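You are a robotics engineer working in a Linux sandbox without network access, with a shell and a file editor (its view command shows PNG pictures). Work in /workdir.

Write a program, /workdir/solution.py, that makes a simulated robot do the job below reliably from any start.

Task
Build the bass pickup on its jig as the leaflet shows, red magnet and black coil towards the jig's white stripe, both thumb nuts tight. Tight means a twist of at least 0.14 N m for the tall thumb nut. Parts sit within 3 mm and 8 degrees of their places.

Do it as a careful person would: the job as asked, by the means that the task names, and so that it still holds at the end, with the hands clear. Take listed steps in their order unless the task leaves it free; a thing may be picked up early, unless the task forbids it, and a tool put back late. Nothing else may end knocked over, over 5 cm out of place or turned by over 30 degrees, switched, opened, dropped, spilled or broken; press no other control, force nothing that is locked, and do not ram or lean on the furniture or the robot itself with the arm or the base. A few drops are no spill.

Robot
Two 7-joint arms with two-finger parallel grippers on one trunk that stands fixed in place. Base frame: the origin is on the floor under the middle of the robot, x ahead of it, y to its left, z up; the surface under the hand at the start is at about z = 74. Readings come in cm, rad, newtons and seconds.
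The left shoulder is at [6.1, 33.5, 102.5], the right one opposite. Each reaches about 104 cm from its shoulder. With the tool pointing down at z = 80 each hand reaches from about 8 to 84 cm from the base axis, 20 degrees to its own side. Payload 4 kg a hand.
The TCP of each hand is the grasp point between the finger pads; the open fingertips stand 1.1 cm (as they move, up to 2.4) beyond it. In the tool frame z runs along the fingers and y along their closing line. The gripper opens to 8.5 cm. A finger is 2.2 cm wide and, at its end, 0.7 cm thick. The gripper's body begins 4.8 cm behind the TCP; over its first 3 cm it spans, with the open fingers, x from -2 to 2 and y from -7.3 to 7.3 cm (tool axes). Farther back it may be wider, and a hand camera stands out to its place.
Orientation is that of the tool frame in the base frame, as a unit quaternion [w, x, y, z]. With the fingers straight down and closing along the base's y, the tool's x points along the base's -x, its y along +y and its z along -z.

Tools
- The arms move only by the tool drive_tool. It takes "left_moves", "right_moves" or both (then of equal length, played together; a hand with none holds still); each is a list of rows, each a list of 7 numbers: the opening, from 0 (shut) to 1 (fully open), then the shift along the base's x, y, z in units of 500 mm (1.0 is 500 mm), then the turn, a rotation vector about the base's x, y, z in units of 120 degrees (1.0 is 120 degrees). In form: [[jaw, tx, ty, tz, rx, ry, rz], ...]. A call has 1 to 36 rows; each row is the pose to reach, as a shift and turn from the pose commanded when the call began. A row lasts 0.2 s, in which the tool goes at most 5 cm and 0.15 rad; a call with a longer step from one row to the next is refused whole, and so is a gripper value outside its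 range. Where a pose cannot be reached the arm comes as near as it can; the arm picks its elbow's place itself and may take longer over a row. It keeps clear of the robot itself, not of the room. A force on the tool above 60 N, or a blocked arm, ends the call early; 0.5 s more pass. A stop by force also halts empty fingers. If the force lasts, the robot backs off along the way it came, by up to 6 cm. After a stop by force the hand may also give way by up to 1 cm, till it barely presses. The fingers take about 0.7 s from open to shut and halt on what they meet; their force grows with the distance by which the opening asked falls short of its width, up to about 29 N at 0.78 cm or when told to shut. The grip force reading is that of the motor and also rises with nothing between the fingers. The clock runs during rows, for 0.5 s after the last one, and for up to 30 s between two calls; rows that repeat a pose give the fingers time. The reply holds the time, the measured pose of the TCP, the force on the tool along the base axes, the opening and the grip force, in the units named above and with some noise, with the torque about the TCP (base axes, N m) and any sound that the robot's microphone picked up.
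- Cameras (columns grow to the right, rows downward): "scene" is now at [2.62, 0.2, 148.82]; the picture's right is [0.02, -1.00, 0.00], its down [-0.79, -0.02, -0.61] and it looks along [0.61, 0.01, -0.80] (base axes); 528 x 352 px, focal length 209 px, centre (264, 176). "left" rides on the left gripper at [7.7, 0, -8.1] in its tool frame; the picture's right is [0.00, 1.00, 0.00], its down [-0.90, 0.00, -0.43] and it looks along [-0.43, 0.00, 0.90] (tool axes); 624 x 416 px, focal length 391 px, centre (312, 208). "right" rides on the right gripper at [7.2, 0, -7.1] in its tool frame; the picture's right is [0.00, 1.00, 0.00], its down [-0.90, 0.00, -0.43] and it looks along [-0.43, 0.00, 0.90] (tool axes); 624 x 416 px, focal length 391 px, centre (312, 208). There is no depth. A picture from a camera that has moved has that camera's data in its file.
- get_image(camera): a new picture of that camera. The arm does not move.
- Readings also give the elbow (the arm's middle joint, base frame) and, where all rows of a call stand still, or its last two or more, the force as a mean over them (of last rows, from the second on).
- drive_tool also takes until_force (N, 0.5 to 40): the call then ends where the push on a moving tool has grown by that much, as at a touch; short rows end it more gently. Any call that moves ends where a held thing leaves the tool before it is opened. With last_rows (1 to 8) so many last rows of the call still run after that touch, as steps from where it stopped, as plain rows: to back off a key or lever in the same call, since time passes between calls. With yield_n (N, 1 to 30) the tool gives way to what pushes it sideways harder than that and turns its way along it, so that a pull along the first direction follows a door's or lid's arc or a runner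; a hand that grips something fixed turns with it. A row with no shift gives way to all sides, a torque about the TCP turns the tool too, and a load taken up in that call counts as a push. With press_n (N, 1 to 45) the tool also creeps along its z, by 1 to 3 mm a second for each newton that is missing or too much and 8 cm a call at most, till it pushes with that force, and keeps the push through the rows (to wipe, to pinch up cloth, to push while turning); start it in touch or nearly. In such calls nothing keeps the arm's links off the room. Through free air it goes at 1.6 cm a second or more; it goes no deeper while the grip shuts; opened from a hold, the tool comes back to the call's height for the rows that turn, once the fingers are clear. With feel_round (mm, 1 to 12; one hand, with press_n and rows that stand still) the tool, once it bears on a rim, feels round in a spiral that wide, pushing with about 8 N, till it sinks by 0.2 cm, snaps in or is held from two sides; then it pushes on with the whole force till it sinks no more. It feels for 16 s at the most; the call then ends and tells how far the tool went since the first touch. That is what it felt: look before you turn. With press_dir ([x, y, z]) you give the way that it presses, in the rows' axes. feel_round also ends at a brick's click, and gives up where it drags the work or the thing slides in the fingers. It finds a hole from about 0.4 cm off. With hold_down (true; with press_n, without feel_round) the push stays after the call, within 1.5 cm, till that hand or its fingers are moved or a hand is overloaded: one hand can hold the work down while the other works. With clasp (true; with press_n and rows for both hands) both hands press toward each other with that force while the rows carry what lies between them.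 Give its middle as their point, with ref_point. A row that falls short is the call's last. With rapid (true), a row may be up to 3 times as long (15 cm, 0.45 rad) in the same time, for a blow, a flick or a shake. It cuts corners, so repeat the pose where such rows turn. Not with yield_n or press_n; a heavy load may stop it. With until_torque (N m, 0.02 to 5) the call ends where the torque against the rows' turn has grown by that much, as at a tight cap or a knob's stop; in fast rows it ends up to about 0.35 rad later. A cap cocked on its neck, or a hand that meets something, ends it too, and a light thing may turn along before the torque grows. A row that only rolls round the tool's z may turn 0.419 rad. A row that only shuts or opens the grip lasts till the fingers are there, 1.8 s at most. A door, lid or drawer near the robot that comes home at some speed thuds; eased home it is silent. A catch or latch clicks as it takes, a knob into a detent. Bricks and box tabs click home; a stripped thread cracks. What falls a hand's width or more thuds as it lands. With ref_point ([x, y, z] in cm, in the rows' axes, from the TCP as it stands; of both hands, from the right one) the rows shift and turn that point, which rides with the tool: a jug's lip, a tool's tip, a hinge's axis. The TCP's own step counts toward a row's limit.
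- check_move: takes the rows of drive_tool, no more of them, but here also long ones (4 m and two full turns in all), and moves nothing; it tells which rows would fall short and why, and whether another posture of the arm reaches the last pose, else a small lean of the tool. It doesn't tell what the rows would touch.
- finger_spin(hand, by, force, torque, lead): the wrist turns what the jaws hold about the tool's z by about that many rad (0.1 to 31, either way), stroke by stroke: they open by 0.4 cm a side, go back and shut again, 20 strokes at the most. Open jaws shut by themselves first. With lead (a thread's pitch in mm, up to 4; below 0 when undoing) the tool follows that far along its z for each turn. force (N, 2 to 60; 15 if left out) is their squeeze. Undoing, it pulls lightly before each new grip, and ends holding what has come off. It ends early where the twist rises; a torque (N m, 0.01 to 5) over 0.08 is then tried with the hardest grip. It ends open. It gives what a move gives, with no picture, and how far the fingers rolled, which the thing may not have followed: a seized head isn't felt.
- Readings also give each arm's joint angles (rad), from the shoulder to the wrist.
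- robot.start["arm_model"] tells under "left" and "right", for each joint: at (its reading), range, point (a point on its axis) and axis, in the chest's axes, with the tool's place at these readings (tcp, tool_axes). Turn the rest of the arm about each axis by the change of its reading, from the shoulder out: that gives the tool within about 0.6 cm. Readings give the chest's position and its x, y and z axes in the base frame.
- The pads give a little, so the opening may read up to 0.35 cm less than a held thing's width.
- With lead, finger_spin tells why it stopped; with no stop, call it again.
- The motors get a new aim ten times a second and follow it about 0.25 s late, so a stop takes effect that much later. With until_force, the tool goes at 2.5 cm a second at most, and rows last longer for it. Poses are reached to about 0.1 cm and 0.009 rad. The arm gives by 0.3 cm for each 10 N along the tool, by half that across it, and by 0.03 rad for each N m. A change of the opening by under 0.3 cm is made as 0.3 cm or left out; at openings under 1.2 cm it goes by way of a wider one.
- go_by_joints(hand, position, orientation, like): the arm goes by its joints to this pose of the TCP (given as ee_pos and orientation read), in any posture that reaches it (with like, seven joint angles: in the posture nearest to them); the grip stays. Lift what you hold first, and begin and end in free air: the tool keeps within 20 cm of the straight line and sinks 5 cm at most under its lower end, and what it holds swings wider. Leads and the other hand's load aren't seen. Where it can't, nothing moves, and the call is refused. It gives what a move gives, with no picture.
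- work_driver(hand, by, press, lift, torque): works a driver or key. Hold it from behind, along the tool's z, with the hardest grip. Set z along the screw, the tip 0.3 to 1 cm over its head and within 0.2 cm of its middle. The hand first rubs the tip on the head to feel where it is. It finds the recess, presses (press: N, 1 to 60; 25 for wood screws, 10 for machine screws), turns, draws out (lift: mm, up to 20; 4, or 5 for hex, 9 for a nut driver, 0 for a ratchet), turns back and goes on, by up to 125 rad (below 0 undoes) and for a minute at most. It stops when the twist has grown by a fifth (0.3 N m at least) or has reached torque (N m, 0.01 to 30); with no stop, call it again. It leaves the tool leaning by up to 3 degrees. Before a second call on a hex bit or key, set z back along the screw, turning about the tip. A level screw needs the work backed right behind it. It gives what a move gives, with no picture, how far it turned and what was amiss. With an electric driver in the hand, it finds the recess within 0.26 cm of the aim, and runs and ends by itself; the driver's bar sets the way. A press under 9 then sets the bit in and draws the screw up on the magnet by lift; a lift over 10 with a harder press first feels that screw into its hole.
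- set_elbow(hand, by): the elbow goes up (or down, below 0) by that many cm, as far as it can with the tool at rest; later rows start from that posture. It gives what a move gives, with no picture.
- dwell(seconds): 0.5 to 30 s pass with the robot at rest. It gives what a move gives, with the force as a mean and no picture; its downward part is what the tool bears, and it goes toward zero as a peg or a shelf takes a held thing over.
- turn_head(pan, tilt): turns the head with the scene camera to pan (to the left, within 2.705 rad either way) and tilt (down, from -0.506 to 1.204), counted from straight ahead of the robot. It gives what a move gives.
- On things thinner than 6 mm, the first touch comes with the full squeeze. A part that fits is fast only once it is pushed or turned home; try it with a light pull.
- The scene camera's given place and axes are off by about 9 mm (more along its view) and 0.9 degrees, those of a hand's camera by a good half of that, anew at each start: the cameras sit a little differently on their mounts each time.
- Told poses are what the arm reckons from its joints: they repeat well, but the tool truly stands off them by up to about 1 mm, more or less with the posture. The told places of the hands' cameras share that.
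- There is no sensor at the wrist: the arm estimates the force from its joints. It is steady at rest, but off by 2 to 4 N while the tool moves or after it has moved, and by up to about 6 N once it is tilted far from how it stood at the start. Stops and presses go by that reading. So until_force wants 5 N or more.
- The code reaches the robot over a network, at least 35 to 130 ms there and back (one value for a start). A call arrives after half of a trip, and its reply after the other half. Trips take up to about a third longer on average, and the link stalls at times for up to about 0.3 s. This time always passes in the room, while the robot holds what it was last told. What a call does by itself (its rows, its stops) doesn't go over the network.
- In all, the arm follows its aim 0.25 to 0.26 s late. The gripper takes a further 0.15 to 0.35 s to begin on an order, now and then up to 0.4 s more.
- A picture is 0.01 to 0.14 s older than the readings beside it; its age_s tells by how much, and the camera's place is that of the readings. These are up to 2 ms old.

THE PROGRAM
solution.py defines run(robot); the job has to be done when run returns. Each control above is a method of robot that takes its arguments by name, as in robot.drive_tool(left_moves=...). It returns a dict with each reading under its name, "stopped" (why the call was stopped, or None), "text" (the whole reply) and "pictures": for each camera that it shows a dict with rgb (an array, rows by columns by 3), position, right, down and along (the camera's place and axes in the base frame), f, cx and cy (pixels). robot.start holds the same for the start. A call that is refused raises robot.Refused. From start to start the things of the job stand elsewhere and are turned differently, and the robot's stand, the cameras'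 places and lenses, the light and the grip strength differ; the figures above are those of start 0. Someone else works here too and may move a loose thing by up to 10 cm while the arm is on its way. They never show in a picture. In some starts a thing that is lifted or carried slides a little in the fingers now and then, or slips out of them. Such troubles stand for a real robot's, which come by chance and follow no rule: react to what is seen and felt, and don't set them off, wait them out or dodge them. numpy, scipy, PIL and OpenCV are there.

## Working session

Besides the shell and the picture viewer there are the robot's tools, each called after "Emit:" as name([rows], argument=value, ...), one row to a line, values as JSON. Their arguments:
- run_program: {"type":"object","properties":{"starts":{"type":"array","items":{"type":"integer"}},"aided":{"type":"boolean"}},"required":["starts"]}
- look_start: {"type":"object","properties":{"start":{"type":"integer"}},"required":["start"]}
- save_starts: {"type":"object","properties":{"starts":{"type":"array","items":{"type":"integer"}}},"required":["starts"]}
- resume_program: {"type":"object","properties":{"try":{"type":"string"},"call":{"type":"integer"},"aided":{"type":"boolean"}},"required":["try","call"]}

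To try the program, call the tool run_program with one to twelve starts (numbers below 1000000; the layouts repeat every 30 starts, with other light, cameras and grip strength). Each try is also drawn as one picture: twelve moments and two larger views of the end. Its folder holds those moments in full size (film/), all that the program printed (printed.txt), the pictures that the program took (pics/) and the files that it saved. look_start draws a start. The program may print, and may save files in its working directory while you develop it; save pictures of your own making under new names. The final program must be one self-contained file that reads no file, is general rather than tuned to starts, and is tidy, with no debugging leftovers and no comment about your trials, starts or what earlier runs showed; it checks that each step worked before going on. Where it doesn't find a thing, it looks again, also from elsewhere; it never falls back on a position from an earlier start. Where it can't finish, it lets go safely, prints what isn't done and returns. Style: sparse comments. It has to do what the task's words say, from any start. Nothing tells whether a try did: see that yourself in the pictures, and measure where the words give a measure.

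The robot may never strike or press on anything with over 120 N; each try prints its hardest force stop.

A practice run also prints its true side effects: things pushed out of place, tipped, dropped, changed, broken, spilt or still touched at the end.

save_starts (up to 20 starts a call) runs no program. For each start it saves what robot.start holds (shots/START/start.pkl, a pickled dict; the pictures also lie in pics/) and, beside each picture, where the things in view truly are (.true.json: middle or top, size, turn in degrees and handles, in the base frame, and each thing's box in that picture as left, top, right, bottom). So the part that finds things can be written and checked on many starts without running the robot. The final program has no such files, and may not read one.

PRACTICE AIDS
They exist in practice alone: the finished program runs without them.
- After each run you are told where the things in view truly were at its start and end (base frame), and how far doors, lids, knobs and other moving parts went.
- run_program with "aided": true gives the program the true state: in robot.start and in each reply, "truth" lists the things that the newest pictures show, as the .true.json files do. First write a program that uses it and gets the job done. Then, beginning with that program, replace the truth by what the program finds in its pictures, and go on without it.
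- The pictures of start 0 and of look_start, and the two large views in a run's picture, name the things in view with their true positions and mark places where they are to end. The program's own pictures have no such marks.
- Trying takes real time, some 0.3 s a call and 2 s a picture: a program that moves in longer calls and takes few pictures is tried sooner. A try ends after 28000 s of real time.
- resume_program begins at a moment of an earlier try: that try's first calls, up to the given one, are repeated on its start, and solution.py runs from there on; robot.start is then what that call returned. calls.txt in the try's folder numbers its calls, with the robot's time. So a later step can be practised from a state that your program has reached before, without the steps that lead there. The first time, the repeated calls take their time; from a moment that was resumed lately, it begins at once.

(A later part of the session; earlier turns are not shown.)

```bash
cd /workdir; sed -n 262,302p dev/p8_job.py; cat dev/p4_hand.py
```

```text
        before, magnet.lie = magnet.lie, MAGNET_LIES[0 if np.mean(gaps) > 1.045 else 1]
        return magnet.lie is before

    def slide(self, plan):
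        hand, over = plan.hand, shifted(plan.grasp, 1.2 * Z)
        hand.drive(between(hand.tool, over, 0.5) + between(over, shifted(plan.grasp, -0.7 * Z), 0.15), until_force=TOUCH)
        log("touched", bool(hand.stopped), difference(hand.tool, plan.grasp))
        end = plan.goal @ plan.twin @ plan.hold.tool
        hand.drive(between(hand.tool, pose((*end[:2, 3], hand.tool[2, 3]), end[:3, :3]), 0.25, 0.03), press_n=8, press_dir=[0, 0, -1])
        log("slid", hand.stopped, difference(hand.tool, end), hand.reading["force"])
        hand.move(shifted(hand.tool, 4 * Z), shift=0.8)
        self.lose(plan.thing, plan.goal[:3, 3])
        self.look_again(plan.goal[:3, 3])

    @staticmethod
    def see_load(hand, view, wide):
        """Finds how the load sits in the fingers, in which it may have slid."""
        load, shape = hand.load, hand.load.thing.lie.shape
        held, pads = view.tool @ load.pose, view.tool @ pose((tip(load.width) - 0.5) * Z)
        ray = unit(held[:3, 3] - view.camera[:3, 3])
        end_on = load.thing.lie.round and abs(ray @ held[:3, 2]) > 0.75
        if end_on:
            # A round part seen end-on does not show its depth, so one that has slid has to be taken anew.
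            held, shifts, turns = view.tool @ load.taken, (0.07, 0.05, 0.07), (0.01, 0.015, 0.01)
            slides = [shifted(held, d * np.cross(ray, view.tool[:3, 1])) for d in (-0.8, -0.5, -0.25, 0.25, 0.5, 0.8)]
        else:
            shifts, turns = ((0.25, 0.06, 0.15), (0.012, 0.08, 0.012)) if wide else ((0.12, 0.05, 0.08), (0.008, 0.04, 0.008))
            turns = (0.05, turns[1], turns[1]) if load.thing.kind is PLATE else turns
            steps = [pose(d * axis) for d in (-0.7, 0.7) for axis in (X, Z)] + [pose(rotation=turn(a * Y)) for a in (-0.4, -0.2, 0.2, 0.4)]
            slides = [pads @ step @ inv(pads) @ held for step in steps]
        doubt, sigmas = turned_doubt(view.tool, shifts, turns), MEDIUM if end_on else COARSE
        best = fit(shape, held, [view], doubt, sigmas if wide else MEDIUM)
        for start in slides if wide or end_on or best.score < load.score - 0.1 else ():
            other = fit(shape, start, [view], doubt, sigmas)
            if other.score > best.score + 0.06 and other.seen > 0.7 * best.seen:
                best = other
        log("load", best.score, best.seen, difference(inv(view.tool) @ best.pose, inv(view.tool) @ held), end_on)
        load.pose, load.score = inv(view.tool) @ best.pose, best.score
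        if best.score < 0.3 or end_on and np.linalg.norm(best.pose[:3, 3] - held[:3, 3]) > 0.22:
            log("askew", views=[view], items=[(shape, best.pose)])
            raise Trouble(f"the {load.thing.kind.name} sits askew in the fingers")


# ---------------------------------------------------------------- arms

class Trouble(Exception):
    """A step did not work out."""


LENS = np.array([7.7, 0, -8.05])
HOME_TURN = np.diag([-1.0, 1.0, -1.0])


def upright(position, yaw, lean=0.0):
    """A tool pose with the fingers down and the camera looking along yaw; lean tips the fingers that way."""
    return pose(position, turn(yaw * Z) @ turn(-lean * Y) @ HOME_TURN)


def between(a, b, shift=3.5, angle=0.13, way=None):
    """Poses from a (left out) to b. way is the turn about the vertical that is to be part of it."""
    if way is None:
        way = 0.0
    rest = turn_of(b[:3, :3] @ (turn(way * Z) @ a[:3, :3]).T)
    line = b[:3, 3] - a[:3, 3]
    count = int(max(1, np.ceil(np.linalg.norm(line) / shift), np.ceil((abs(way) + np.linalg.norm(rest)) / angle)))
    own = (turn(way * Z) @ a[:3, :3]).T @ rest
    return [pose(a[:3, 3] + s * line, turn(s * way * Z) @ a[:3, :3] @ turn(s * own))
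            for s in np.arange(1, count + 1) / count]


class Arm:
    """The kinematics of one arm."""

    def __init__(self, model, chest):
        self.rest = np.array(model["at"])
        self.limits = np.array(model["range"])
        self.points = apply(chest, model["point"])
        self.axes = unit(np.array(model["axis"]) @ chest[:3, :3].T)
        tool = Rotation.from_matrix(np.array(model["tool_axes"]).T).as_matrix()
        self.tool = chest @ pose(model["tcp"], tool)
        self.shoulder, self.wrist = self.points[1], apply(inv(self.tool), self.points[5])
        self.span = np.linalg.norm(np.diff(self.points[[1, 3, 5]], axis=0), axis=1).sum()

    def forward(self, q):
        """The tool's pose, its Jacobian and a point on each joint."""
        r, p = np.eye(3), np.zeros(3)
        points, axes = np.empty((7, 3)), np.empty((7, 3))
        for i in range(7):
            points[i], axes[i] = r @ self.points[i] + p, r @ self.axes[i]
            r = r @ turn(self.axes[i] * (q[i] - self.rest[i]))
            p = points[i] - r @ self.points[i]
        t = pose(p, r) @ self.tool
        return t, np.vstack([np.cross(axes, t[:3, 3] - points).T / 30, axes.T]), points

    def reach(self, target, q, free=slice(None), rounds=25):
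        q = np.array(q, float)
        for _ in range(rounds):
            t, jacobian, _ = self.forward(q)
            error = np.r_[(target[:3, 3] - t[:3, 3]) / 30, cv2.Rodrigues(target[:3, :3] @ t[:3, :3].T)[0].ravel()]
            if np.abs(error).max() < 2e-3:
                return q
            j = jacobian[:, free]
            step = j.T @ np.linalg.solve(j @ j.T + 1e-3 * np.eye(6), error)
            q[free] += step * min(1, 0.7 / np.abs(step).max())
        return None

    def margin(self, q):
        """How far the joints are from their stops and from a stretched elbow or wrist."""
        return min((q - self.limits[:, 0]).min(), (self.limits[:, 1] - q).min(), abs(q[5]) - 0.1, q[3] - 0.15)

    def posture(self, target):
        """Joint angles for a tool pose with the elbow high, and their cost; None if out of reach."""
        if np.linalg.norm(apply(target, self.wrist) - self.shoulder) > self.span:
            return None
        q = self.rest.copy()
        q[[1, 2, 3, 4, 5]] = 0.7, 0, 1.4, 0, 1.0
        arm, aim = self.forward(q)[0][:3, 3] - self.points[0], target[:3, 3] - self.points[0]
        q[0] += self.axes[0, 2] * wrap(np.arctan2(aim[1], aim[0]) - np.arctan2(arm[1], arm[0]))
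        t, jacobian, _ = self.forward(q)
        own = t[:3, :3].T @ target[:3, :3]
        q[6] += np.sign(jacobian[3:, 6] @ t[:3, 2]) * np.arctan2(own[1, 0] - own[0, 1], own[0, 0] + own[1, 1])
        best = None
        for swivel in (0, 0.5, -0.5, 1.0, -1.0):
            if best is not None and best[1] <= 0.5 * swivel ** 2:
                break
            q[2] = swivel
            found = self.reach(target, q, [0, 1, 3, 4, 5, 6])
            if found is None:
                if swivel == 0 and np.linalg.norm(aim) > 70:
                    break
                continue
            if swivel == 0:
                q = found.copy()
            if found[5] < 0:
                found[[4, 5, 6]] = found[4] + np.pi, -found[5], found[6] + np.pi
            found = wrap(found)
            margin = self.margin(found)
            cost = 0.5 * swivel ** 2 + 12 * max(0, 0.45 - margin) ** 2
            if margin > 0.1 and found[1] > -0.3 and abs(found[4]) < 2.3 and (best is None or cost < best[1]):
                best = found, cost
        return best

    def follow(self, q, path):
        """The joint angles at the end of a path; None if it cannot be followed."""
        least = min(0.02, self.margin(q) - 0.03)
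        for t in path:
            q = self.reach(t, q, rounds=8)
            if q is None or self.margin(q) < least:
                return None
        return q


class Hand:
    def __init__(self, robot, side):
        self.robot, self.side = robot, side
        self.sign = 1 if side == "left" else -1
        start = robot.start
        self.arm = Arm(start["arm_model"][side], pose(start["chest position"], np.array(start["chest axes"]).T))
        self.reading = {}
        self.note(start)
        self.told_turn = self.tool[:3, :3].T @ self.camera_turn(start["pictures"][side])
        self.nominal = pose(LENS, self.told_turn)
        self.mount = self.nominal.copy()
        self.jaw, self.load, self.failures = 1.0, None, []
        self.grey = np.full(3, 150.0)

    @staticmethod
    def camera_turn(picture):
        return Rotation.from_matrix(np.column_stack([picture[k] for k in ("right", "down", "along")])).as_matrix()

    def note(self, reply):
        self.reading.update({k[len(self.side) + 1:]: v for k, v in reply.items() if k.startswith(self.side + "_")})
        w, x, y, z = self.reading["orientation"]
        self.tool = pose(self.reading["ee_pos"], Rotation.from_quat([x, y, z, w]).as_matrix())
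        self.joints, self.gap = np.array(self.reading["joint angles"]), self.reading["finger_gap"]
        self.stopped, self.text = reply.get("stopped"), reply.get("text", "")

    def drive(self, path, gap=None, rest=0, **options):
        """Follows the poses and stays at the last for some rows. False if the move was cut short."""
        if gap is not None:
            self.jaw = float(np.clip(gap / FULL_GAP, 0, 1))
        origin, path = self.tool, list(path) + [path[-1]] * rest
        while path:
            steps = []
            while path and len(steps) < 36 and np.linalg.norm(difference(path[0], origin)[3:]) < 2.9:
                last = path.pop(0)
                steps.append(difference(last, origin))
            rows = [[self.jaw, *(s[:3] / 50).tolist(), *(s[3:] / np.radians(120)).tolist()] for s in steps]
            self.note(self.robot.drive_tool(**{self.side + "_moves": rows}, **options))
            if self.stopped:
                return False
            origin = last
        return True

    def move(self, target, gap=None, rest=2, shift=3.5, **options):
        return self.drive(between(self.tool, target, shift), gap, rest, **options)

    def grip(self, gap):
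        self.drive([self.tool], gap)

    def near(self, target, shift=0.4, angle=0.04):
        error = difference(target, self.tool)
        return np.linalg.norm(error[:3]) < shift and np.linalg.norm(error[3:]) < angle

    def swing(self, target, joints):
        x, y, z, w = Rotation.from_matrix(target[:3, :3]).as_quat().tolist()
        try:
            self.note(self.robot.go_by_joints(hand=self.side, position=target[:3, 3].tolist(),
                                              orientation=[w, x, y, z], like=joints.tolist()))
        except self.robot.Refused as refusal:
            raise Trouble(f"the {self.side} arm cannot change its posture: {refusal}") from None

    def paths(self, target, free):
        """The lowest free path up, across and down, for either way of turning."""
        quaternion = Rotation.from_matrix(target[:3, :3] @ self.tool[:3, :3].T).as_quat()
        way = wrap(2 * np.arctan2(quaternion[2], quaternion[3]))
        for angle in (way, way - np.sign(way) * 2 * np.pi):
            for lift in (None, 0, 1.5, 3, 5, 8, 12):
                height = 0 if lift is None else max(self.tool[2, 3], target[2, 3]) + lift
                up, over = (shifted(t, max(0, height - t[2, 3]) * Z) for t in (self.tool, target))
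                if all(free(t) for t in [up] + between(up, over, 1.8, 0.15, angle)):
                    rise = between(self.tool, up, 2.5) if up[2, 3] > self.tool[2, 3] + 0.1 else []
                    sink = between(over, target, 2.0) if over[2, 3] > target[2, 3] + 0.1 else []
                    yield rise + between(up, over, 3.5 if self.load is None else 1.5, way=angle) + sink
                    break

    def glide(self, target, free, gap, posture, leeway):
        """Goes to a pose if a free path leaves the arm near the given posture. False if it is not there afterwards."""
        for path in self.paths(target, free):
            joints = self.arm.follow(self.joints, path)
            if joints is not None and np.abs(joints - posture).max() < leeway:
                self.carry(path, gap)
                return self.near(target, 0.5, 0.05)
        return False

    def travel(self, target, free, gap=None):
        """Takes the tool to a pose through the poses that count as free, if need be by way of a clear place."""
        goal = self.arm.posture(target)
        if goal is None:
            raise Trouble(f"the {self.side} arm cannot reach {target[:3, 3].round()}")
        if self.glide(target, free, gap, goal[0], 1.5):
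            return
        log("via clearing", self.side, self.load is not None, self.stopped, difference(target, self.tool))
        middle = (self.tool[:3, 3] + target[:3, 3]) / 2
        clearing = np.array([np.clip(middle[0], 42, 52), np.clip(middle[1], -25 if self.sign < 0 else -5, 12), TABLE + 12])
        back = pose(clearing, self.tool[:3, :3])
        high = shifted(self.tool, max(4, TABLE + 19 - self.tool[2, 3]) * Z)
        self.carry(next(self.paths(back, free), None) or between(self.tool, high, 2.0) + between(high, back, 2.0), gap)
        if self.glide(target, free, gap, goal[0], 1.5):
            return
        turned = pose(clearing + 7 * Z, target[:3, :3])
        posture = self.arm.posture(turned)
        if posture is not None and not self.glide(turned, free, gap, posture[0], 0.5):
            self.carry(between(self.tool, pose(turned[:3, 3], self.tool[:3, :3]), 1.5), gap)
            log("swing")
            self.swing(turned, posture[0])
        if not self.glide(target, free, gap, goal[0], np.inf):
            raise Trouble(f"the {self.side} arm finds no way to {target[:3, 3].round()}")

    def holding(self):
        return self.load is not None and self.gap > max(self.load.width - 0.45, self.load.width / 2)

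    def carry(self, path, gap=None, **options):
        self.drive(path, gap, rest=2, **options)
        if self.load is not None and not self.holding():
            log("slip", self.stopped, self.gap, self.tool[:3, 3])
            raise Trouble(f"the {self.load.thing.kind.name} slipped out of the fingers")

    def look(self):
        picture = self.robot.get_image(camera=self.side)["pictures"][self.side]
        tool = pose(self.tool[:3, 3], self.camera_turn(picture) @ self.told_turn.T)
        return View(self, picture, tool, self.gap)

    def aimed(self, point, distance, yaw, slant):
        """The tool pose from which the camera sees a point in mid-picture, looking along yaw and slant off plumb."""
        lean = slant - np.arccos(self.nominal[2, 2])
        camera = upright((0, 0, 0), yaw, lean) @ self.nominal
        return upright(point - distance * camera[:3, 2] - camera[:3, 3], yaw, lean)
```

```bash
cd /workdir; cat dev/p5_kinds.py; cat dev/harness.py; cat dev/off.py; cat dev/sim.py; cat dev/build.sh
```

```text
# ---------------------------------------------------------------- how the parts lie and are held

class Hold:
    """A tool pose in the frame of a lie. It leans about the fingers' closing line and rolls across it."""

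    def __init__(self, width, level, low, at, lean, yaw, roll, cost):
        self.width, self.lean, self.cost = width, lean, cost
        tool = upright((0, 0, 0), 0, lean)
        pad = apply(tool, np.mgrid[-1.1:1.11:0.1, 0:1, 0:3.75:0.1].reshape(3, -1).T * (1, 1, -1) + tip(width) * Z)
        rise = low - pad[:, 2].min() - level
        touching = pad[np.argsort(np.abs(pad[:, 2] + rise))[:12]]
        tool = shifted(tool, (-touching[:, 0].mean(), 0, rise))
        self.tool = flat(*at, level, yaw) @ pose(rotation=turn(roll * X)) @ tool


def holds(width, level, lows, alongs, leans=(0, 10, -10, 20, -20, 30, -30), yaws=(0,), across=0.0, rolls=(0,), cost=0.0):
    """Holds that press at the height level, with the fingertips down to one of the lows; the first are preferred."""
    found = []
    for (rank, low), along, lean, yaw, roll in itertools.product(enumerate(lows), alongs, leans, yaws, rolls):
        own = 0.6 * rank + 0.25 * abs(abs(along) - abs(alongs[0])) + 0.05 * abs(abs(lean) - abs(leans[0]))
        found.append(Hold(width, level, low, (along, across), *np.radians([lean, yaw, roll]), cost + own))
    return sorted(found, key=lambda hold: hold.cost)


def presses(gap, top, alongs=(0,)):
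    """Poses with both fingertips on top of a part, to slide it."""
    return holds(gap, top, (top,), alongs, (0, 15, -15, 28, -28), (90,))


class Lie:
    """A way in which a part rests, in a level frame on its support. rest is the upright part's pose in it.

    Its holds serve to fit it, the turning ones to stand it up, the spare ones only to lay it elsewhere.
    look has the edges that a camera sees, where they are not those of the shape.
    tipped is the lean, about x, with which a turned part is let go to fall upright.
    """

    def __init__(self, shape, spins, top, fitting=(), spare=(), sliding=(), turning=(), rest=np.eye(4), rolls=False, look=None, tipped=0.0):
        self.shape = Shape().add(shape, rest)
        self.look = look or self.shape
        self.twins = [flat(0, 0, 0, 2 * np.pi * k / spins) for k in range(spins)]
        self.holds, self.spare_holds, self.presses, self.turning_holds = list(fitting), list(spare), list(sliding), list(turning)
        self.top, self.rest, self.rolls, self.round = top, rest, rolls, spins > 2
        tilt = pose(rotation=turn(tipped * X))
        self.tipped = shifted(tilt, -apply(tilt, shape.points)[:, 2].min() * Z) if tipped else tilt
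        self.outline = self.shape.edges(1000 * Z)[0]
        self.radius = np.linalg.norm(self.outline[:, :2], axis=1).max()
        points, tangents = self.look.edges(1000 * Z)
        seen = ~self.look.hides(points, 1000 * Z) & (np.abs(tangents[:, 2]) < 0.7) & (np.abs(points[:, 2] - top) < 0.7)
        self.plan, self.plan_normals = points[seen], np.arctan2(tangents[seen, 0], -tangents[seen, 1])
        across = np.arange(-9, 9.1, 0.15 if self.radius < 4 else 0.4)
        grid = np.stack(np.meshgrid(across, across, [top - 0.1]), -1).reshape(-1, 3)
        depth = -self.shape.distance(grid)
        self.face = grid[depth > 0.6 * min(depth.max(), 0.4)] + 0.1 * Z
        self.sole = self.face * (1, 1, 0)
        self.sole[:, 2] = -Shape().add(self.shape, np.diag([1, 1, -1, 1])).heights(self.face, -top)
        self.core = (self.face + self.sole) / 2
        self.middle = np.average(self.face, 0, top - self.sole[:, 2] + 0.01)


class Kind:
    """entry is the height over its seat at which a part first meets the work; drop, from how high it may be let go.

    colour tests the brightness, redness and yellowness of its face against those of the table.
    """

    def __init__(self, name, colour, lies, count=1, entry=0.0, drop=0.0, falls_home=0.0):
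        self.name, self.colour, self.lies, self.upright = name, colour, lies, lies[0]
        self.count, self.entry, self.drop, self.falls_home = count, entry, drop, falls_home


class Thing:
    def __init__(self, kind, lie, t, score=1.0):
        self.kind, self.lie, self.pose, self.score = kind, lie, t, score
        self.seat = None

    @property
    def position(self):
        return self.pose[:3, 3]

    @property
    def outline(self):
        return apply(self.pose, self.lie.outline)


class Seat:
    """The place of one part in the work."""

    def __init__(self, kind, base, t):
        self.kind, self.base, self.pose = kind, base, t
        self.thing, self.tries, self.misses = None, 0, 0

    @property
    def position(self):
        return self.pose[:3, 3]

    def fill(self, thing, t):
        self.thing, thing.seat = thing, self
        thing.lie, thing.pose = self.kind.upright, flat(*t[:2, 3], self.position[2], yaw_of(t))

    def goals(self):
        ways = 8 if self.kind is NUT else 2
        return [(0.0, self.pose @ flat(0, 0, 0, 2 * np.pi * k / ways)) for k in range(ways)]


def wooden(light, red, yellow):
    return (red > 0.06) & (red < 0.34) & (yellow > 0.1) & (yellow < 0.5)


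def covered(light, red, yellow):
    rough = cv2.morphologyEx(np.log(light + 0.1), cv2.MORPH_GRADIENT, np.ones((5, 5))) > 0.22
    return rough | (np.abs(light - 0.84) > 0.49) | (np.abs(red) > 0.12) | (np.abs(yellow) > 0.13)


def brassy(light, red, yellow):
    return (yellow > 0.38) & (red < 0.5) & (yellow > 1.6 * red)


def neutral(red, yellow):
    return (np.abs(red) < 0.16) & (np.abs(yellow) < 0.16)


def dark(light, red, yellow):
    return neutral(red, yellow) & (light < 1.3)


ALONG, STEEP, FEW = (0, 1.2, -1.2, 2.4, -2.4), (40, -40, 50, -50), (0, 20, -20)
POST_HOLDS = [hold for side in (1, -1) for way, cost in ((15, 0), (35, 0.5), (-5, 0.5))
              for hold in holds(0.38, 1.9, (0.6, 1.2), (POST,), (0, 10, -10, 20, -20), (side * way + 90, side * way - 90),
                                side * ROW, cost=cost)]
END_HOLDS = holds(7.4, 0.7, (0.2, 0.5), (0,), yaws=(90,), cost=1.5)
PLATE_LIES = [Lie(make_plate(), 2, 0.15, POST_HOLDS, sliding=presses(3, 0.4))]
MAGNET_LIES = [
    Lie(make_magnet(), 2, 1.0, holds(1.08, 0.8, (0.4, 0.2, 0.55), ALONG),
        END_HOLDS + holds(1.08, 0.7, (0.2,), ALONG, STEEP, cost=2), presses(3, 1.0)),
    Lie(make_magnet(), 2, 1.08, holds(1.0, 0.8, (0.4, 0.2, 0.55), ALONG), END_HOLDS, presses(3, 1.08),
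        holds(7.4, 0.6, (0.14,), (0,), (10, 14), (90,), -0.5), pose((0, 0.5, 0.54), turn(np.pi / 2 * X)), tipped=0.47)]
COIL_LIES = [
    Lie(make_coil(), 2, 1.4, holds(2.15, 1.1, (0.5, 0.8), ALONG),
        holds(2.15, 0.9, (0.3,), ALONG, STEEP, cost=2) + holds(2.3, 0.9, (0.6,), (0, 2, -2), FEW, rolls=(11, -11), cost=2.5),
        presses(3, 1.4, (0, 1.9, -1.9)))]
COVER_LIES = [
    Lie(make_cover(), 2, 3.28, holds(5.0, 2.4, (1.2, 2.0), ALONG),
        holds(5.2, 2.2, (1.4,), (0, 2, -2), FEW, rolls=(10, -10), cost=2.5), presses(3, 3.28))]
POLE_LIES = [
    Lie(make_pole(), 24, 2.4, holds(0.94, 2.1, (1.5,), (0,), (0, 10, -10, 20, -20)),
        holds(0.94, 1.9, (1.2,), (0,), (30, 40), cost=1.5) + holds(0.94, 2.25, (1.9,), (0,), (0, 20, -20, 40, -40), cost=2.5)),
    Lie(make_pole(), 2, 0.7, holds(0.94, 0.47, (0.12,), (0, 0.6, -0.6)),
        holds(2.4, 0.47, (0.15, 0.35), (0,), yaws=(90,), cost=1.0) + holds(0.94, 0.47, (0.12,), (0, 0.6, -0.6), STEEP, cost=2),
        presses(0, 0.94), holds(0.94, 0.47, (0.1,), (0.55,), (-48, -52)), pose((-1.2, 0, 0.47), turn(np.pi / 2 * Y)), True, make_glint())]
NUT_LIES = [
    Lie(make_nut(), 24, 4.58, holds(1.96, 4.1, (3.5,), (0,), (0,)), holds(1.96, 4.0, (3.2,), (0,), (15, 30), cost=1.0)),
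    Lie(make_nut(), 1, 0.9, holds(1.96, 1.05, (0.25, 0.6), (1.7, 2.3), yaws=(0, 180)),
        holds(1.96, 1.05, (0.25,), (1.7,), STEEP, (0, 180), cost=2)
        + holds(1.96, 1.05, (0.6,), (1.7,), (0, 20, -20, 35, -35), (0, 180), rolls=(15, -15), cost=1.5)
        + holds(0.92, 0.62, (0.15,), (-1.1, -1.8), yaws=(0, 180), cost=2)
        + holds(4.58, 0.8, (0.62,), (0,), yaws=(90,), rolls=(-8.5,), cost=1.5)
        + holds(4.58, 0.8, (0.62,), (0,), yaws=(-90,), rolls=(8.5,), cost=1.5),
        holds(0, 2.05, (2.05,), (1.5,), (0, 20, 35), range(0, 360, 45)),
        holds(1.96, 1.05, (0.2,), (1.7,), (-44, -50, -38)), pose((-2.3, 0, 0.455), turn(1.422 * Y)), True)]

JIG = Kind("jig", lambda light, red, yellow: red > 0.12, [Lie(make_jig(), 1, 0.0)])
TRAY = Kind("board", wooden, [Lie(make_pole_board(), 1, BOARD), Lie(make_cover_board(), 1, BOARD)], 2)
PLATE = Kind("base plate", lambda light, red, yellow: brassy(light, red, yellow) | (light > 1.4), PLATE_LIES,
             entry=STUD_HEIGHT, drop=0.3, falls_home=0.6)
RED = Kind("red magnet", lambda light, red, yellow: (red > 0.47) & (yellow < 0.25), MAGNET_LIES, entry=0.3, drop=0.45)
BLUE = Kind("blue magnet", lambda light, red, yellow: (red < -0.12) & (yellow < -0.2), MAGNET_LIES, entry=0.3, drop=0.45)
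BLACK = Kind("black coil", dark, COIL_LIES, entry=POST_HEIGHT - COIL_SEAT, drop=1.3, falls_home=1.2)
CREAM = Kind("cream coil", lambda light, red, yellow: (light > 1.3) & (yellow < 0.35), COIL_LIES, entry=BLACK.entry, drop=1.3, falls_home=1.2)
POLE = Kind("pole piece", lambda light, red, yellow: neutral(red, yellow) & (light > 0.85), POLE_LIES, 8, 1.4, 0.7, 0.8)
COVER = Kind("cover", dark, COVER_LIES, entry=2.4, drop=0.3, falls_home=0.55)
NUT = Kind("thumb nut", brassy, NUT_LIES, 2, STUD_HEIGHT - THREAD_START, 0.2, 0.3)
PARTS = (PLATE, COVER, BLACK, CREAM, RED, BLUE, NUT, POLE)

# Each part in the leaflet's order, the thing that takes it, and its place on the jig.
LEAFLET = [(PLATE, JIG, (0, 0, 0)),
           (RED, PLATE, (0, -ROW, PLATE_THICKNESS)), (BLUE, PLATE, (0, ROW, PLATE_THICKNESS)),
           (BLACK, PLATE, (0, -ROW, COIL_SEAT)), (CREAM, PLATE, (0, ROW, COIL_SEAT)),
           *((POLE, coil, ((k - 1.5) * PITCH, y, COIL_SEAT)) for coil, y in ((CREAM, ROW), (BLACK, -ROW)) for k in range(4)),
           (COVER, JIG, (0, 0, PLATE_THICKNESS)),
           (NUT, JIG, (-STUD, 0, THREAD_START)), (NUT, JIG, (STUD, 0, THREAD_START))]


import pickle, os, time, json
np.set_printoptions(precision=2, suppress=True, linewidth=200)
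DEV = dict(calls=0, n=0, truth={}, t0=time.time(), file=None)
_print = print


def print(*a, **k):
    if DEV['file'] is None: DEV['file'] = open('log.txt', 'w')
    _print(*a, file=DEV['file'], flush=True)
    if not k.get('hide'): _print('c%d' % DEV['calls'], *a, flush=True)


def overlay(view, items, scale=2):
    im = cv2.resize(view.rgb, None, fx=scale, fy=scale, interpolation=cv2.INTER_CUBIC)
    for item in items:
        p, uv, n, _ = edge_samples(view, item[0], item[1], item[2] if len(item) > 2 else None)
        if len(p) == 0: continue
        off, bel, best = match_edges(view, uv, n, 1.0)
        for u, b in zip(uv, best):
            cv2.circle(im, tuple(int(round(((x + 0.5) * scale - 0.5) * 16)) for x in u), 16, (0, 255, 0) if b > 0.3 else (255, 0, 255), -1, cv2.LINE_AA, 4)
    return im


def pack(v): return dict(side=v.hand.side, png=cv2.imencode('.png', v.rgb)[1], tool=v.tool, gap=v.gap, told=v.hand.told_turn)


def log(*words, views=(), items=(), quiet=False, truth=None, state=None, survey=None):
    if quiet or DEV.get('mute'): return
    def f(w):
        if isinstance(w, (float, np.floating)): return '%.2f' % w
        if isinstance(w, (list, tuple)): return '[' + ' '.join(f(x) for x in w) + ']'
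        if isinstance(w, np.ndarray) and w.size == 6: return '[%.2f %.2f %.2f|%.3f %.3f %.3f]' % tuple(w)
        return str(w)
    tag = ''
    if truth is not None:
        tag += ' T' + f([(t['centre'], t['yaw'], t['tilt']) for t in DEV['truth'] if truth.kind.name.split()[-1] in t['name'] and truth.kind.name.split()[0] in t['name'] and 'board' not in t['name'] and np.linalg.norm(np.array(t['centre'][:2]) - truth.position[:2]) < (1.2 if truth.kind is POLE else 4)])
    for v in views:
        DEV['n'] += 1; tag += ' <o%03d=c%d>' % (DEV['n'], getattr(v, 'call', 0))
        cv2.imwrite('o%03d.jpg' % DEV['n'], overlay(v, items)[:, :, ::-1], [cv2.IMWRITE_JPEG_QUALITY, 85])
    print('c%d' % DEV['calls'], *map(f, words), tag, hide=True)
    if state is not None: save_state(state)
    if survey is not None:
        job, vs = survey
        pickle.dump(dict(views=[pack(v) for v in vs], mounts={h.side: h.mount for h in job.hands}, jig=job.room.jig.pose), open('survey2.pkl', 'wb'))
        save_state(job)


_look = Hand.look
def look(self):
    v = _look(self); v.call = DEV['calls']
    os.makedirs('views', exist_ok=True)
    d = pack(v); d.update(mount=self.mount, grey=self.grey, truth=DEV['truth'], f=v.f, centre=v.centre)
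    pickle.dump(d, open('views/%d.pkl' % v.call, 'wb'))
    return v
Hand.look = look


def instrument(robot):
    for name in ('drive_tool', 'get_image', 'go_by_joints', 'finger_spin', 'dwell', 'check_move', 'set_elbow', 'turn_head'):
        def wrap_call(fn, name):
            def call(**k):
                DEV['calls'] += 1
                r = fn(**k)
                if name == 'get_image': DEV['truth'] = r.get('truth', [])
                if 'sound' in r.get('text', '') or 'microphone' in r.get('text', ''): log('SOUND', [l for l in r['text'].split('\n') if 'sound' in l or 'microphone' in l])
                return r
            return call
        setattr(robot, name, wrap_call(getattr(robot, name), name))


def save_state(job):
    room = job.room
    def th(t): return dict(kind=PARTS.index(t.kind), lie=t.kind.lies.index(t.lie), pose=t.pose, seat=job.seats.index(t.seat) if t.seat else None, score=t.score)
    st = dict(calls=DEV['calls'], table=room.table, boards=room.boards.solids, trays=[(TRAY.lies.index(t.lie), t.pose) for t in room.trays], furn=room.furniture.solids, jig=room.jig.pose,
              things=[th(t) for t in room.things], out=[h.side for h in job.out],
              hands=[dict({k: getattr(h, k) for k in ('reading', 'told_turn', 'nominal', 'mount', 'jaw', 'grey')}, arm=h.arm.__dict__) for h in job.hands])
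    os.makedirs('states', exist_ok=True)
    pickle.dump(st, open('states/%d.pkl' % DEV['calls'], 'wb'))


def load_state(robot, path):
    st = pickle.load(open(path, 'rb'))
    job = Job.__new__(Job); job.robot = robot; room = job.room = Room()
    job.seats, job.tight, job.doubts, job.last_seen = [], set(), [], {}
    DEV['calls'] = st['calls']
    room.table = st['table']; room.boards.solids = st['boards']; room.furniture.solids = st['furn']
    if 'trays' in st: room.set_boards([Thing(TRAY, TRAY.lies[l], p) for l, p in st['trays']])
    room.jig = Thing(JIG, JIG.upright, st['jig'])
    seats = {JIG: Seat(JIG, None, room.jig.pose)}; seats[JIG].fill(room.jig, room.jig.pose)
    for kind, base, place in LEAFLET:
        seats[kind] = Seat(kind, seats[base], room.jig.pose @ pose(place)); job.seats.append(seats[kind])
    for t in st['things']:
        k = PARTS[t['kind']]; x = Thing(k, k.lies[t['lie']], t['pose'], t['score']); room.things.append(x)
        if t['seat'] is not None: job.seats[t['seat']].fill(x, t['pose'])
    job.hands = []
    for side, d in zip(SIDES, st['hands']):
        h = Hand.__new__(Hand); h.robot = robot; h.side = side; h.sign = 1 if side == 'left' else -1
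        h.__dict__.update({k: v for k, v in d.items() if k != 'arm'})
        h.arm = Arm.__new__(Arm); h.arm.__dict__.update(d['arm']); h.note({}); h.load = None; h.failures = []
        job.hands.append(h)
    job.left, job.right = job.hands
    job.out = [h for h in job.hands if h.side in st['out']]
    job.planner = Planner(room, job.hands)
    return job


def load_view(job, path):
    d = pickle.load(open(path, 'rb')); h = job.hands[SIDES.index(d['side'])]
    v = View(h, dict(rgb=cv2.imdecode(d['png'], 1), f=d['f'], cx=d['centre'][0] + .5, cy=d['centre'][1] + .5), d['tool'], d['gap']); v.truth = d['truth']
    return v


_run = run
def run(robot):
    instrument(robot)
    _run(robot)
    print('real time %d s, cpu %d s' % (time.time() - DEV['t0'], time.process_time()))
"""Offline helpers: survey(layout) -> job, views, truth."""
import sys; sys.path.insert(0,'/workdir'); import os, glob; os.chdir('/tmp')
from solution import *
DEV['mute']=True
def folder(n):
    return [f for f in sorted(glob.glob('/workdir/runs/02[1-4]_start*')) if int(f.split('start')[1])%30==n][0]
def kind_of(name):
    if 'board' in name: return None
    for k in PARTS:
        w=k.name.split()
        if w[0] in name and w[-1] in name: return k
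def truth(n):
    f=folder(n); last=min(int(os.path.basename(p)[:-4]) for p in glob.glob(f+'/states/*')); seen=[]
    for p in glob.glob(f+'/views/*'):
        if int(os.path.basename(p)[:-4])<=last:
            for t in pickle.load(open(p,'rb'))['truth']:
                if not any(s['name']==t['name'] and np.linalg.norm(np.subtract(s['centre'],t['centre']))<.6 for s in seen): seen.append(t)
    return seen
def first_state(n):
    f=folder(n); return f+'/states/%d.pkl'%min(int(os.path.basename(p)[:-4]) for p in glob.glob(f+'/states/*'))
def survey_views(job,n):
    d=pickle.load(open(folder(n)+'/survey2.pkl','rb'))
    return [View(job.hands[SIDES.index(v['side'])],dict(rgb=cv2.imdecode(v['png'],1),f=390.9,cx=312,cy=208),v['tool'],v['gap']) for v in d['views']]
def centre(t):
    p=t.lie.shape.edges(1000*Z)[0]; u=apply(inv(t.lie.rest),p)
    return apply(t.pose@t.lie.rest,(u.min(0)+u.max(0))/2*(0,0,1))
def compare(job,n):
    out=[]; left=list(job.room.things); worst=0
    for t in truth(n):
        k=kind_of(t['name'])
        if k is None: continue
        c=[x for x in left if x.kind is k]; x=min(c,key=lambda x:np.linalg.norm(centre(x)-t['centre'])) if c else None
        e=np.linalg.norm(centre(x)-t['centre']) if x else 99
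        if e>1.2: out.append('MISS %s %s t%d'%(k.name,t['centre'],t['tilt'])); continue
        left.remove(x); tilt=np.degrees(angle_between((x.pose@x.lie.rest)[:3,2],Z))
        if e>.3 or abs(tilt-t['tilt'])>8: out.append('off %s %s e%.2f t%d/%d s%.2f'%(k.name,t['centre'],e,tilt,t['tilt'],x.score))
    out+=['FALSE %s %s l%d s%.2f'%(x.kind.name,x.position.round(1),x.kind.lies.index(x.lie),x.score) for x in left]
    return out
def resurvey(n):
    job=load_state(None,first_state(n)); room=job.room; views=survey_views(job,n)
    for h in job.hands: h.grey=table_colour([v for v in views if v.hand is h])
    room.things=[]; room.furniture=Shape(); room.set_boards([])
    room.find_all(views)
    return job,views
def save_as(job,path):
    d='/tmp/st%d'%os.getpid(); os.makedirs(d,exist_ok=True); os.chdir(d); save_state(job); os.replace('states/%d.pkl'%DEV['calls'],path); os.chdir('/tmp')
def first(f): return min(int(os.path.basename(p)[:-4]) for p in glob.glob(f+'/states/*'))
def calls(f,what='views'): return sorted(int(os.path.basename(p)[:-4]) for p in glob.glob(f+'/'+what+'/*'))
def state_at(f,c): return load_state(None,f+'/states/%d.pkl'%max([k for k in calls(f,'states') if k<=c] or [first(f)]))
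import sys; sys.path.insert(0,'/workdir/dev')
from off import *
def state(n):
    job=load_state(None,'/workdir/dev/st/%d.pkl'%n)
    if n in (1,16): job.room.loose(RED)[0].lie=MAGNET_LIES[1]
    return job
def simulate(job,name):
    out=[]; room=job.room; T=time.time()
    for seat in job.seats:
        for k in range(6):
            if seat.thing or not room.loose(seat.kind): break
            t0=time.time(); p=job.planner.next_move(seat); dt=time.time()-t0
            if p is None:
                th=room.loose(seat.kind)[0]; out.append('**NONE %s %s t%.0f'%(seat.kind.name,th.position.round(1),dt)); seat.fill(th,seat.pose); break
            th=p.thing; what='' if p.seat else 'DRAG%s'%difference(p.goal,p.level)[[0,1,5]].round(1) if p.level is not None else 'TURN' if p.lie is not th.lie else 'ASIDE'
            if (what and not (th.kind is NUT and p.cost<3 and what=='TURN')) or p.cost>2.2 or dt>5: out.append('%s %s %s c%.1f l%.0f w%.1f%s'%(th.kind.name[:4],what,p.hand.side[0],p.cost,np.degrees(p.hold.lean),p.hold.width,' t%.0f'%dt if dt>5 else ''))
            if p.seat: seat.fill(th,p.goal)
            else:
                th.pose=p.goal if p.level is None else room.settled(th.lie,p.goal)
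                if p.lie is not th.lie: th.pose,th.lie=th.pose@th.lie.rest,p.lie
        else:
            out.append('**LOOP'); seat.fill(th,seat.pose)
    print(name,'T%.0f'%(time.time()-T),'; '.join(out))
def why(job,th,holds=None):
    room=job.room
    print('==',th.kind.name,th.position,'yaw %.0f tilt %.0f'%(np.degrees(yaw_of(th.pose)),np.degrees(angle_between(th.pose[:3,2],Z))),'lie',th.kind.lies.index(th.lie))
    rows=[]
    for hand in job.hands:
        for hold in holds or th.lie.holds+th.lie.spare_holds:
            for tw in th.lie.twins[::max(1,len(th.lie.twins)//6)]:
                tool=th.pose@tw@hold.tool
                if workable(hand,tool) is None: continue
                gaps=(min(8.5,hold.width+.6),hold.width)
                parts={'furn':room.furniture,'jig':Shape().add(room.jig.lie.shape,room.jig.pose,False)}
                parts.update({o.kind.name+str(i):Shape().add(o.lie.shape,o.pose,False) for i,o in enumerate(room.things) if o is not th and np.linalg.norm(o.position-th.position)<25})
                c={k:room.clearance(tool,gaps,s)[0] for k,s in parts.items()}; c['below']=room.clearance(tool,gaps,Shape())[1]+.08
                k=min(c,key=c.get); rows.append((c[k],k,hand.side,round(np.degrees(hold.lean)),hold.width,hold.tool[:3,3]))
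    rows.sort(key=lambda r:-r[0]); print(len(rows),'reachable')
    for r in rows[:3]: print('   %.2f'%r[0],*r[1:])
if __name__=='__main__':
    for a in sys.argv[1:]: simulate(state(int(a)) if a.isdigit() else load_state(None,a),a)
#!/bin/bash
cd /workdir/dev
cat p1_geom.py p2_fit.py p3_models.py p4_hand.py p5_kinds.py p6_find.py p7_plan.py p8_job.py "$@" > ../solution.py
cd ..; python3 -c "import solution" && rm -rf __pycache__
```

```bash
cd /workdir; ls runs/026_start77 | head -20; grep -n "PLAN cover" runs/026_start77/log.txt | head -3; awk -F'[c ]' '$2>=330 && $2<=470' runs/026_start77/log.txt | cut -c1-230 | head -90
```

```text
calls.txt
film
film.png
log.txt
o001.jpg
o002.jpg
o003.jpg
o004.jpg
o005.jpg
o006.jpg
o007.jpg
o008.jpg
o009.jpg
o010.jpg
o011.jpg
o012.jpg
o013.jpg
o014.jpg
o015.jpg
o016.jpg
209:c302 PLAN cover [74.45 24.9  74.77] seat left 0.56 0.00 5.00 6.80 0.00 
218:c316 PLAN cover [74.71 26.87 74.69] seat left 0.77 0.00 5.00 6.80 0.00 
232:c340 PLAN cover [74.09 22.93 74.86] aside left 4.57 0.00 5.20 7.00 0.00 
c340 candidate cover 0 0.46 0.42 [74.09 22.93 74.86] 
c340 PLAN cover [74.09 22.93 74.86] aside left 4.57 0.00 5.20 7.00 0.00 
c344 inspect cover [0.49] 0.47 [-0.02 -0.01 -0.02|-0.012 0.001 -0.001] []  T[[[74.40 24.90 76.30] 86.00 8]] <o090=c342> <o091=c344>
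c345 descended [-0.02 0.01 -0.01|0.004 -0.000 -0.003] False 6.99 
c346 gripped 5.29 5.20 30.40 [-0.40 0.20 2.50] 
c350 set down False [-0.02 0.01 -0.12|-0.003 -0.000 0.000] [0.00 0.00 3.50] 
c352 PLAN cover [38.    8.   73.98] seat right 0.17 0.00 5.00 6.80 0.00 
c357 inspect cover [0.46] 0.45 [0.00 -0.06 -0.04|-0.001 0.000 0.001] []  T[[[39.40 6.60 75.60] -45.00 0]] <o092=c355> <o093=c357>
c358 descended [0.02 -0.10 0.04|-0.001 0.005 -0.002] False 6.83 
c360 gripped 4.99 5.00 30.50 [0.90 -2.00 0.70] 
c363 load 0.40 0.86 [0.08 0.01 -0.07|0.002 0.004 -0.001] False 
c363 base 0.76 0.13 [-0.04 -0.02 -0.05|0.000 0.000 -0.000]  <o094=c363>
c363 error [-0.03 -0.09 -0.16|-0.007 0.003 -0.007] 
c365 load 0.39 0.86 [0.00 -0.00 -0.00|0.000 0.002 -0.001] False 
c365 base 0.77 0.13 [-0.06 0.01 -0.05|0.000 0.000 0.000]  <o095=c365>
c365 error [-0.09 -0.07 -0.80|-0.008 0.004 -0.001] 
c367 load 0.37 0.86 [0.07 -0.00 -0.05|0.001 0.003 0.000] False 
c367 base 0.75 0.12 [-0.06 -0.00 -0.05|0.000 0.000 -0.000]  <o096=c367>
c367 error [-0.12 -0.09 -0.88|-0.004 -0.002 0.005] 
c369 load 0.39 0.86 [-0.07 -0.00 0.05|0.001 -0.006 -0.001] False 
c369 base 0.76 0.13 [-0.06 -0.01 -0.05|0.000 0.000 0.001]  <o097=c369>
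c369 error [-0.10 -0.10 -0.83|0.000 0.002 0.006] 
c371 descent True 3.48 0.00 [-0.22 -0.2  -0.01  0.    0.  ] [-0.20 -1.50 1.20] 
c372 felt stopped in row 3 (right hand): it sank and bears again, or is held from two sides; the commanded pose is now the measured one 2.53 [-0.2  -0.35  0.   -0.   -0.01] 
c373 load 0.41 0.86 [-0.19 0.01 0.15|-0.001 -0.016 0.003] False 
c374 descent True 2.37 0.00 [ 0.01 -0.05  0.01 -0.   -0.  ] [0.80 -1.20 1.20] 
c375 felt None 2.30 [ 0.21 -0.19  0.    0.   -0.01] 
c378 load 0.43 0.86 [0.14 -0.00 -0.10|0.000 0.014 -0.002] False 
c378 base 0.73 0.13 [-0.04 -0.04 -0.06|0.000 0.000 0.001]  <o098=c378>
c378 error [0.10 -0.12 -0.08|-0.008 -0.004 0.001] 
c380 load 0.39 0.86 [-0.00 0.00 -0.00|-0.001 -0.000 0.001] False 
c380 base 0.74 0.13 [-0.05 -0.01 -0.06|0.000 0.000 0.001]  <o099=c380>
c380 error [-0.10 -0.10 -0.72|-0.011 0.009 -0.001] 
c382 load 0.37 0.86 [-0.06 -0.00 0.04|0.001 -0.006 -0.000] False 
c382 base 0.75 0.13 [-0.05 -0.00 -0.05|0.000 0.000 0.000]  <o100=c382>
c382 error [-0.14 -0.13 -0.66|-0.007 0.009 -0.002] 
c384 load 0.38 0.86 [-0.02 -0.00 0.01|0.000 -0.003 -0.000] False 
c384 base 0.73 0.14 [-0.04 -0.00 -0.05|0.000 0.000 0.000]  <o101=c384>
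c384 error [-0.16 -0.13 -0.65|-0.006 0.010 -0.004] 
c386 descent True 2.43 0.00 [ 0.09  0.01  0.   -0.    0.  ] [0.60 0.30 1.50] 
c387 felt None 2.25 [ 0.07 -0.18 -0.03 -0.   -0.01] 
c388 load 0.35 0.86 [-0.13 0.01 0.11|-0.004 -0.007 -0.002] False 
c389 descent True 2.13 0.00 [ 0.06 -0.   -0.03  0.    0.01] [1.00 -0.90 1.30] 
c390 felt None 2.04 [-0.01 -0.21 -0.04  0.    0.02] 
c393 load 0.39 0.86 [0.18 -0.00 -0.14|-0.000 0.016 0.002] False 
c393 base 0.75 0.13 [-0.06 0.00 -0.05|0.000 0.000 0.000]  <o102=c393>
c393 error [-0.05 -0.15 -0.16|-0.011 0.000 0.007] 
c395 load 0.39 0.86 [0.04 0.01 -0.04|0.000 0.007 0.003] False 
c395 base 0.75 0.13 [-0.07 -0.01 -0.05|0.000 0.000 -0.000]  <o103=c395>
c395 error [0.02 -0.12 -0.08|-0.009 -0.000 0.001] 
c397 load 0.41 0.86 [0.05 -0.00 -0.04|0.000 0.008 -0.000] False 
c397 base 0.67 0.12 [-0.04 0.00 0.00|0.000 0.000 -0.001]  <o104=c397>
c397 error [0.03 -0.07 0.03|-0.008 0.007 -0.001] 
c399 load 0.41 0.86 [0.02 -0.00 -0.02|-0.000 0.002 -0.000] False 
c399 base 0.75 0.12 [-0.04 -0.00 -0.05|0.000 0.000 0.000]  <o105=c399>
c399 error [-0.04 -0.10 -0.07|-0.006 -0.002 -0.001] 
c401 descent True 2.52 0.00 [-0.04 -0.11 -0.    0.   -0.  ] [-0.10 0.70 0.40] 
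c402 felt None 2.43 [ 0.08 -0.16 -0.03  0.02  0.03] 
c405 set down True [-0.07 -0.02 -0.05|-0.001 -0.002 0.009] [-0.60 -1.50 1.10] 
c413 board [63.46 18.04 73.97] 0.76 0.62 
c413 board [ 64.77 -28.64  73.97] 0.82 0.92 
c413 sits pole piece 0.54 2.32 [-0.06 -0.07  0.08] 0.08 0.09 0.00 jig 0.72 [-0.03  0.01 -0.03] 
c413 sits pole piece 0.55 2.32 [-0.03 -0.09  0.08] 0.08 0.08 0.00 jig 0.72 [-0.03  0.01 -0.03] 
c413 sits pole piece 0.61 2.32 [-0.01 -0.09  0.04] 0.04 0.04 0.00 jig 0.72 [-0.03  0.01 -0.03] 
c413 sits pole piece 0.59 2.31 [-0.01 -0.09  0.02] 0.02 0.02 0.00 jig 0.72 [-0.03  0.01 -0.03] 
c413 sits pole piece 0.68 2.32 [-0.02 -0.07 -0.02] -0.02 -0.02 0.00 jig 0.72 [-0.03  0.01 -0.03] 
c413 sits pole piece 0.68 2.31 [-0.   -0.1  -0.01] -0.01 -0.01 0.00 jig 0.72 [-0.03  0.01 -0.03] 
c413 sits pole piece 0.68 2.31 [ 0.01 -0.12  0.  ] -0.00 0.00 0.00 jig 0.72 [-0.03  0.01 -0.03] 
c413 sits pole piece 0.66 2.04 [ 0.02 -0.12  0.02] 0.02 0.02 0.00 jig 0.72 [-0.03  0.01 -0.03] 
c413 looked again [61.57 -6.01 74.98] [0 0 0 0 0 0 0 0]  <o106=c409> <o107=c411> <o108=c413>
c419 board [63.46 18.04 73.97] 0.78 0.40 
c419 board [ 64.77 -28.64  73.97] 0.00 0.00 
c419 looked again [38.    8.   74.98] [0 0 0 0 0 0 0 0]  <o109=c415> <o110=c417> <o111=c419>
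c419 PLAN cover [38.02  8.01 73.96] seat left 0.59 0.00 5.00 6.80 0.00 
c424 inspect cover [0.46] 0.44 [0.04 0.08 0.09|-0.001 0.001 0.001] []  T[[[36.70 6.70 75.60] -135.00 0]] <o112=c422> <o113=c424>
c425 descended [0.03 0.04 -0.01|0.002 -0.004 0.005] False 6.83 
c426 gripped 4.99 5.00 31.20 [-0.10 1.00 1.10] 
c429 load 0.41 0.87 [0.06 -0.02 -0.04|0.002 0.001 0.004] False 
c429 base 0.82 0.09 [0.00 0.00 -0.02|0.000 0.000 0.001]  <o114=c429>
c429 error [0.04 0.06 -0.07|-0.002 0.001 0.010] 
c431 load 0.43 0.87 [-0.04 -0.01 0.03|0.002 -0.002 0.000] False 
c431 base 0.81 0.10 [-0.01 0.00 -0.03|0.000 0.000 0.001]  <o115=c431>
c431 error [-0.09 0.07 -0.85|0.008 0.006 0.001] 
c433 load 0.43 0.87 [-0.08 0.00 0.05|-0.000 -0.010 -0.000] False 
c433 base 0.81 0.10 [-0.01 0.00 -0.02|0.000 0.000 0.002]  <o116=c433>
c433 error [-0.13 0.09 -0.81|-0.001 0.001 0.004] 
c435 load 0.39 0.87 [-0.06 0.00 0.04|-0.002 -0.009 0.001] False 
c435 base 0.82 0.11 [-0.00 0.00 -0.02|0.000 0.000 0.001]  <o117=c435>
c435 error [-0.14 0.08 -0.73|0.001 0.003 0.004] 
c437 descent True 3.38 0.00 [-0.19  0.15  0.01  0.    0.  ] [-1.20 0.50 1.50] 
```

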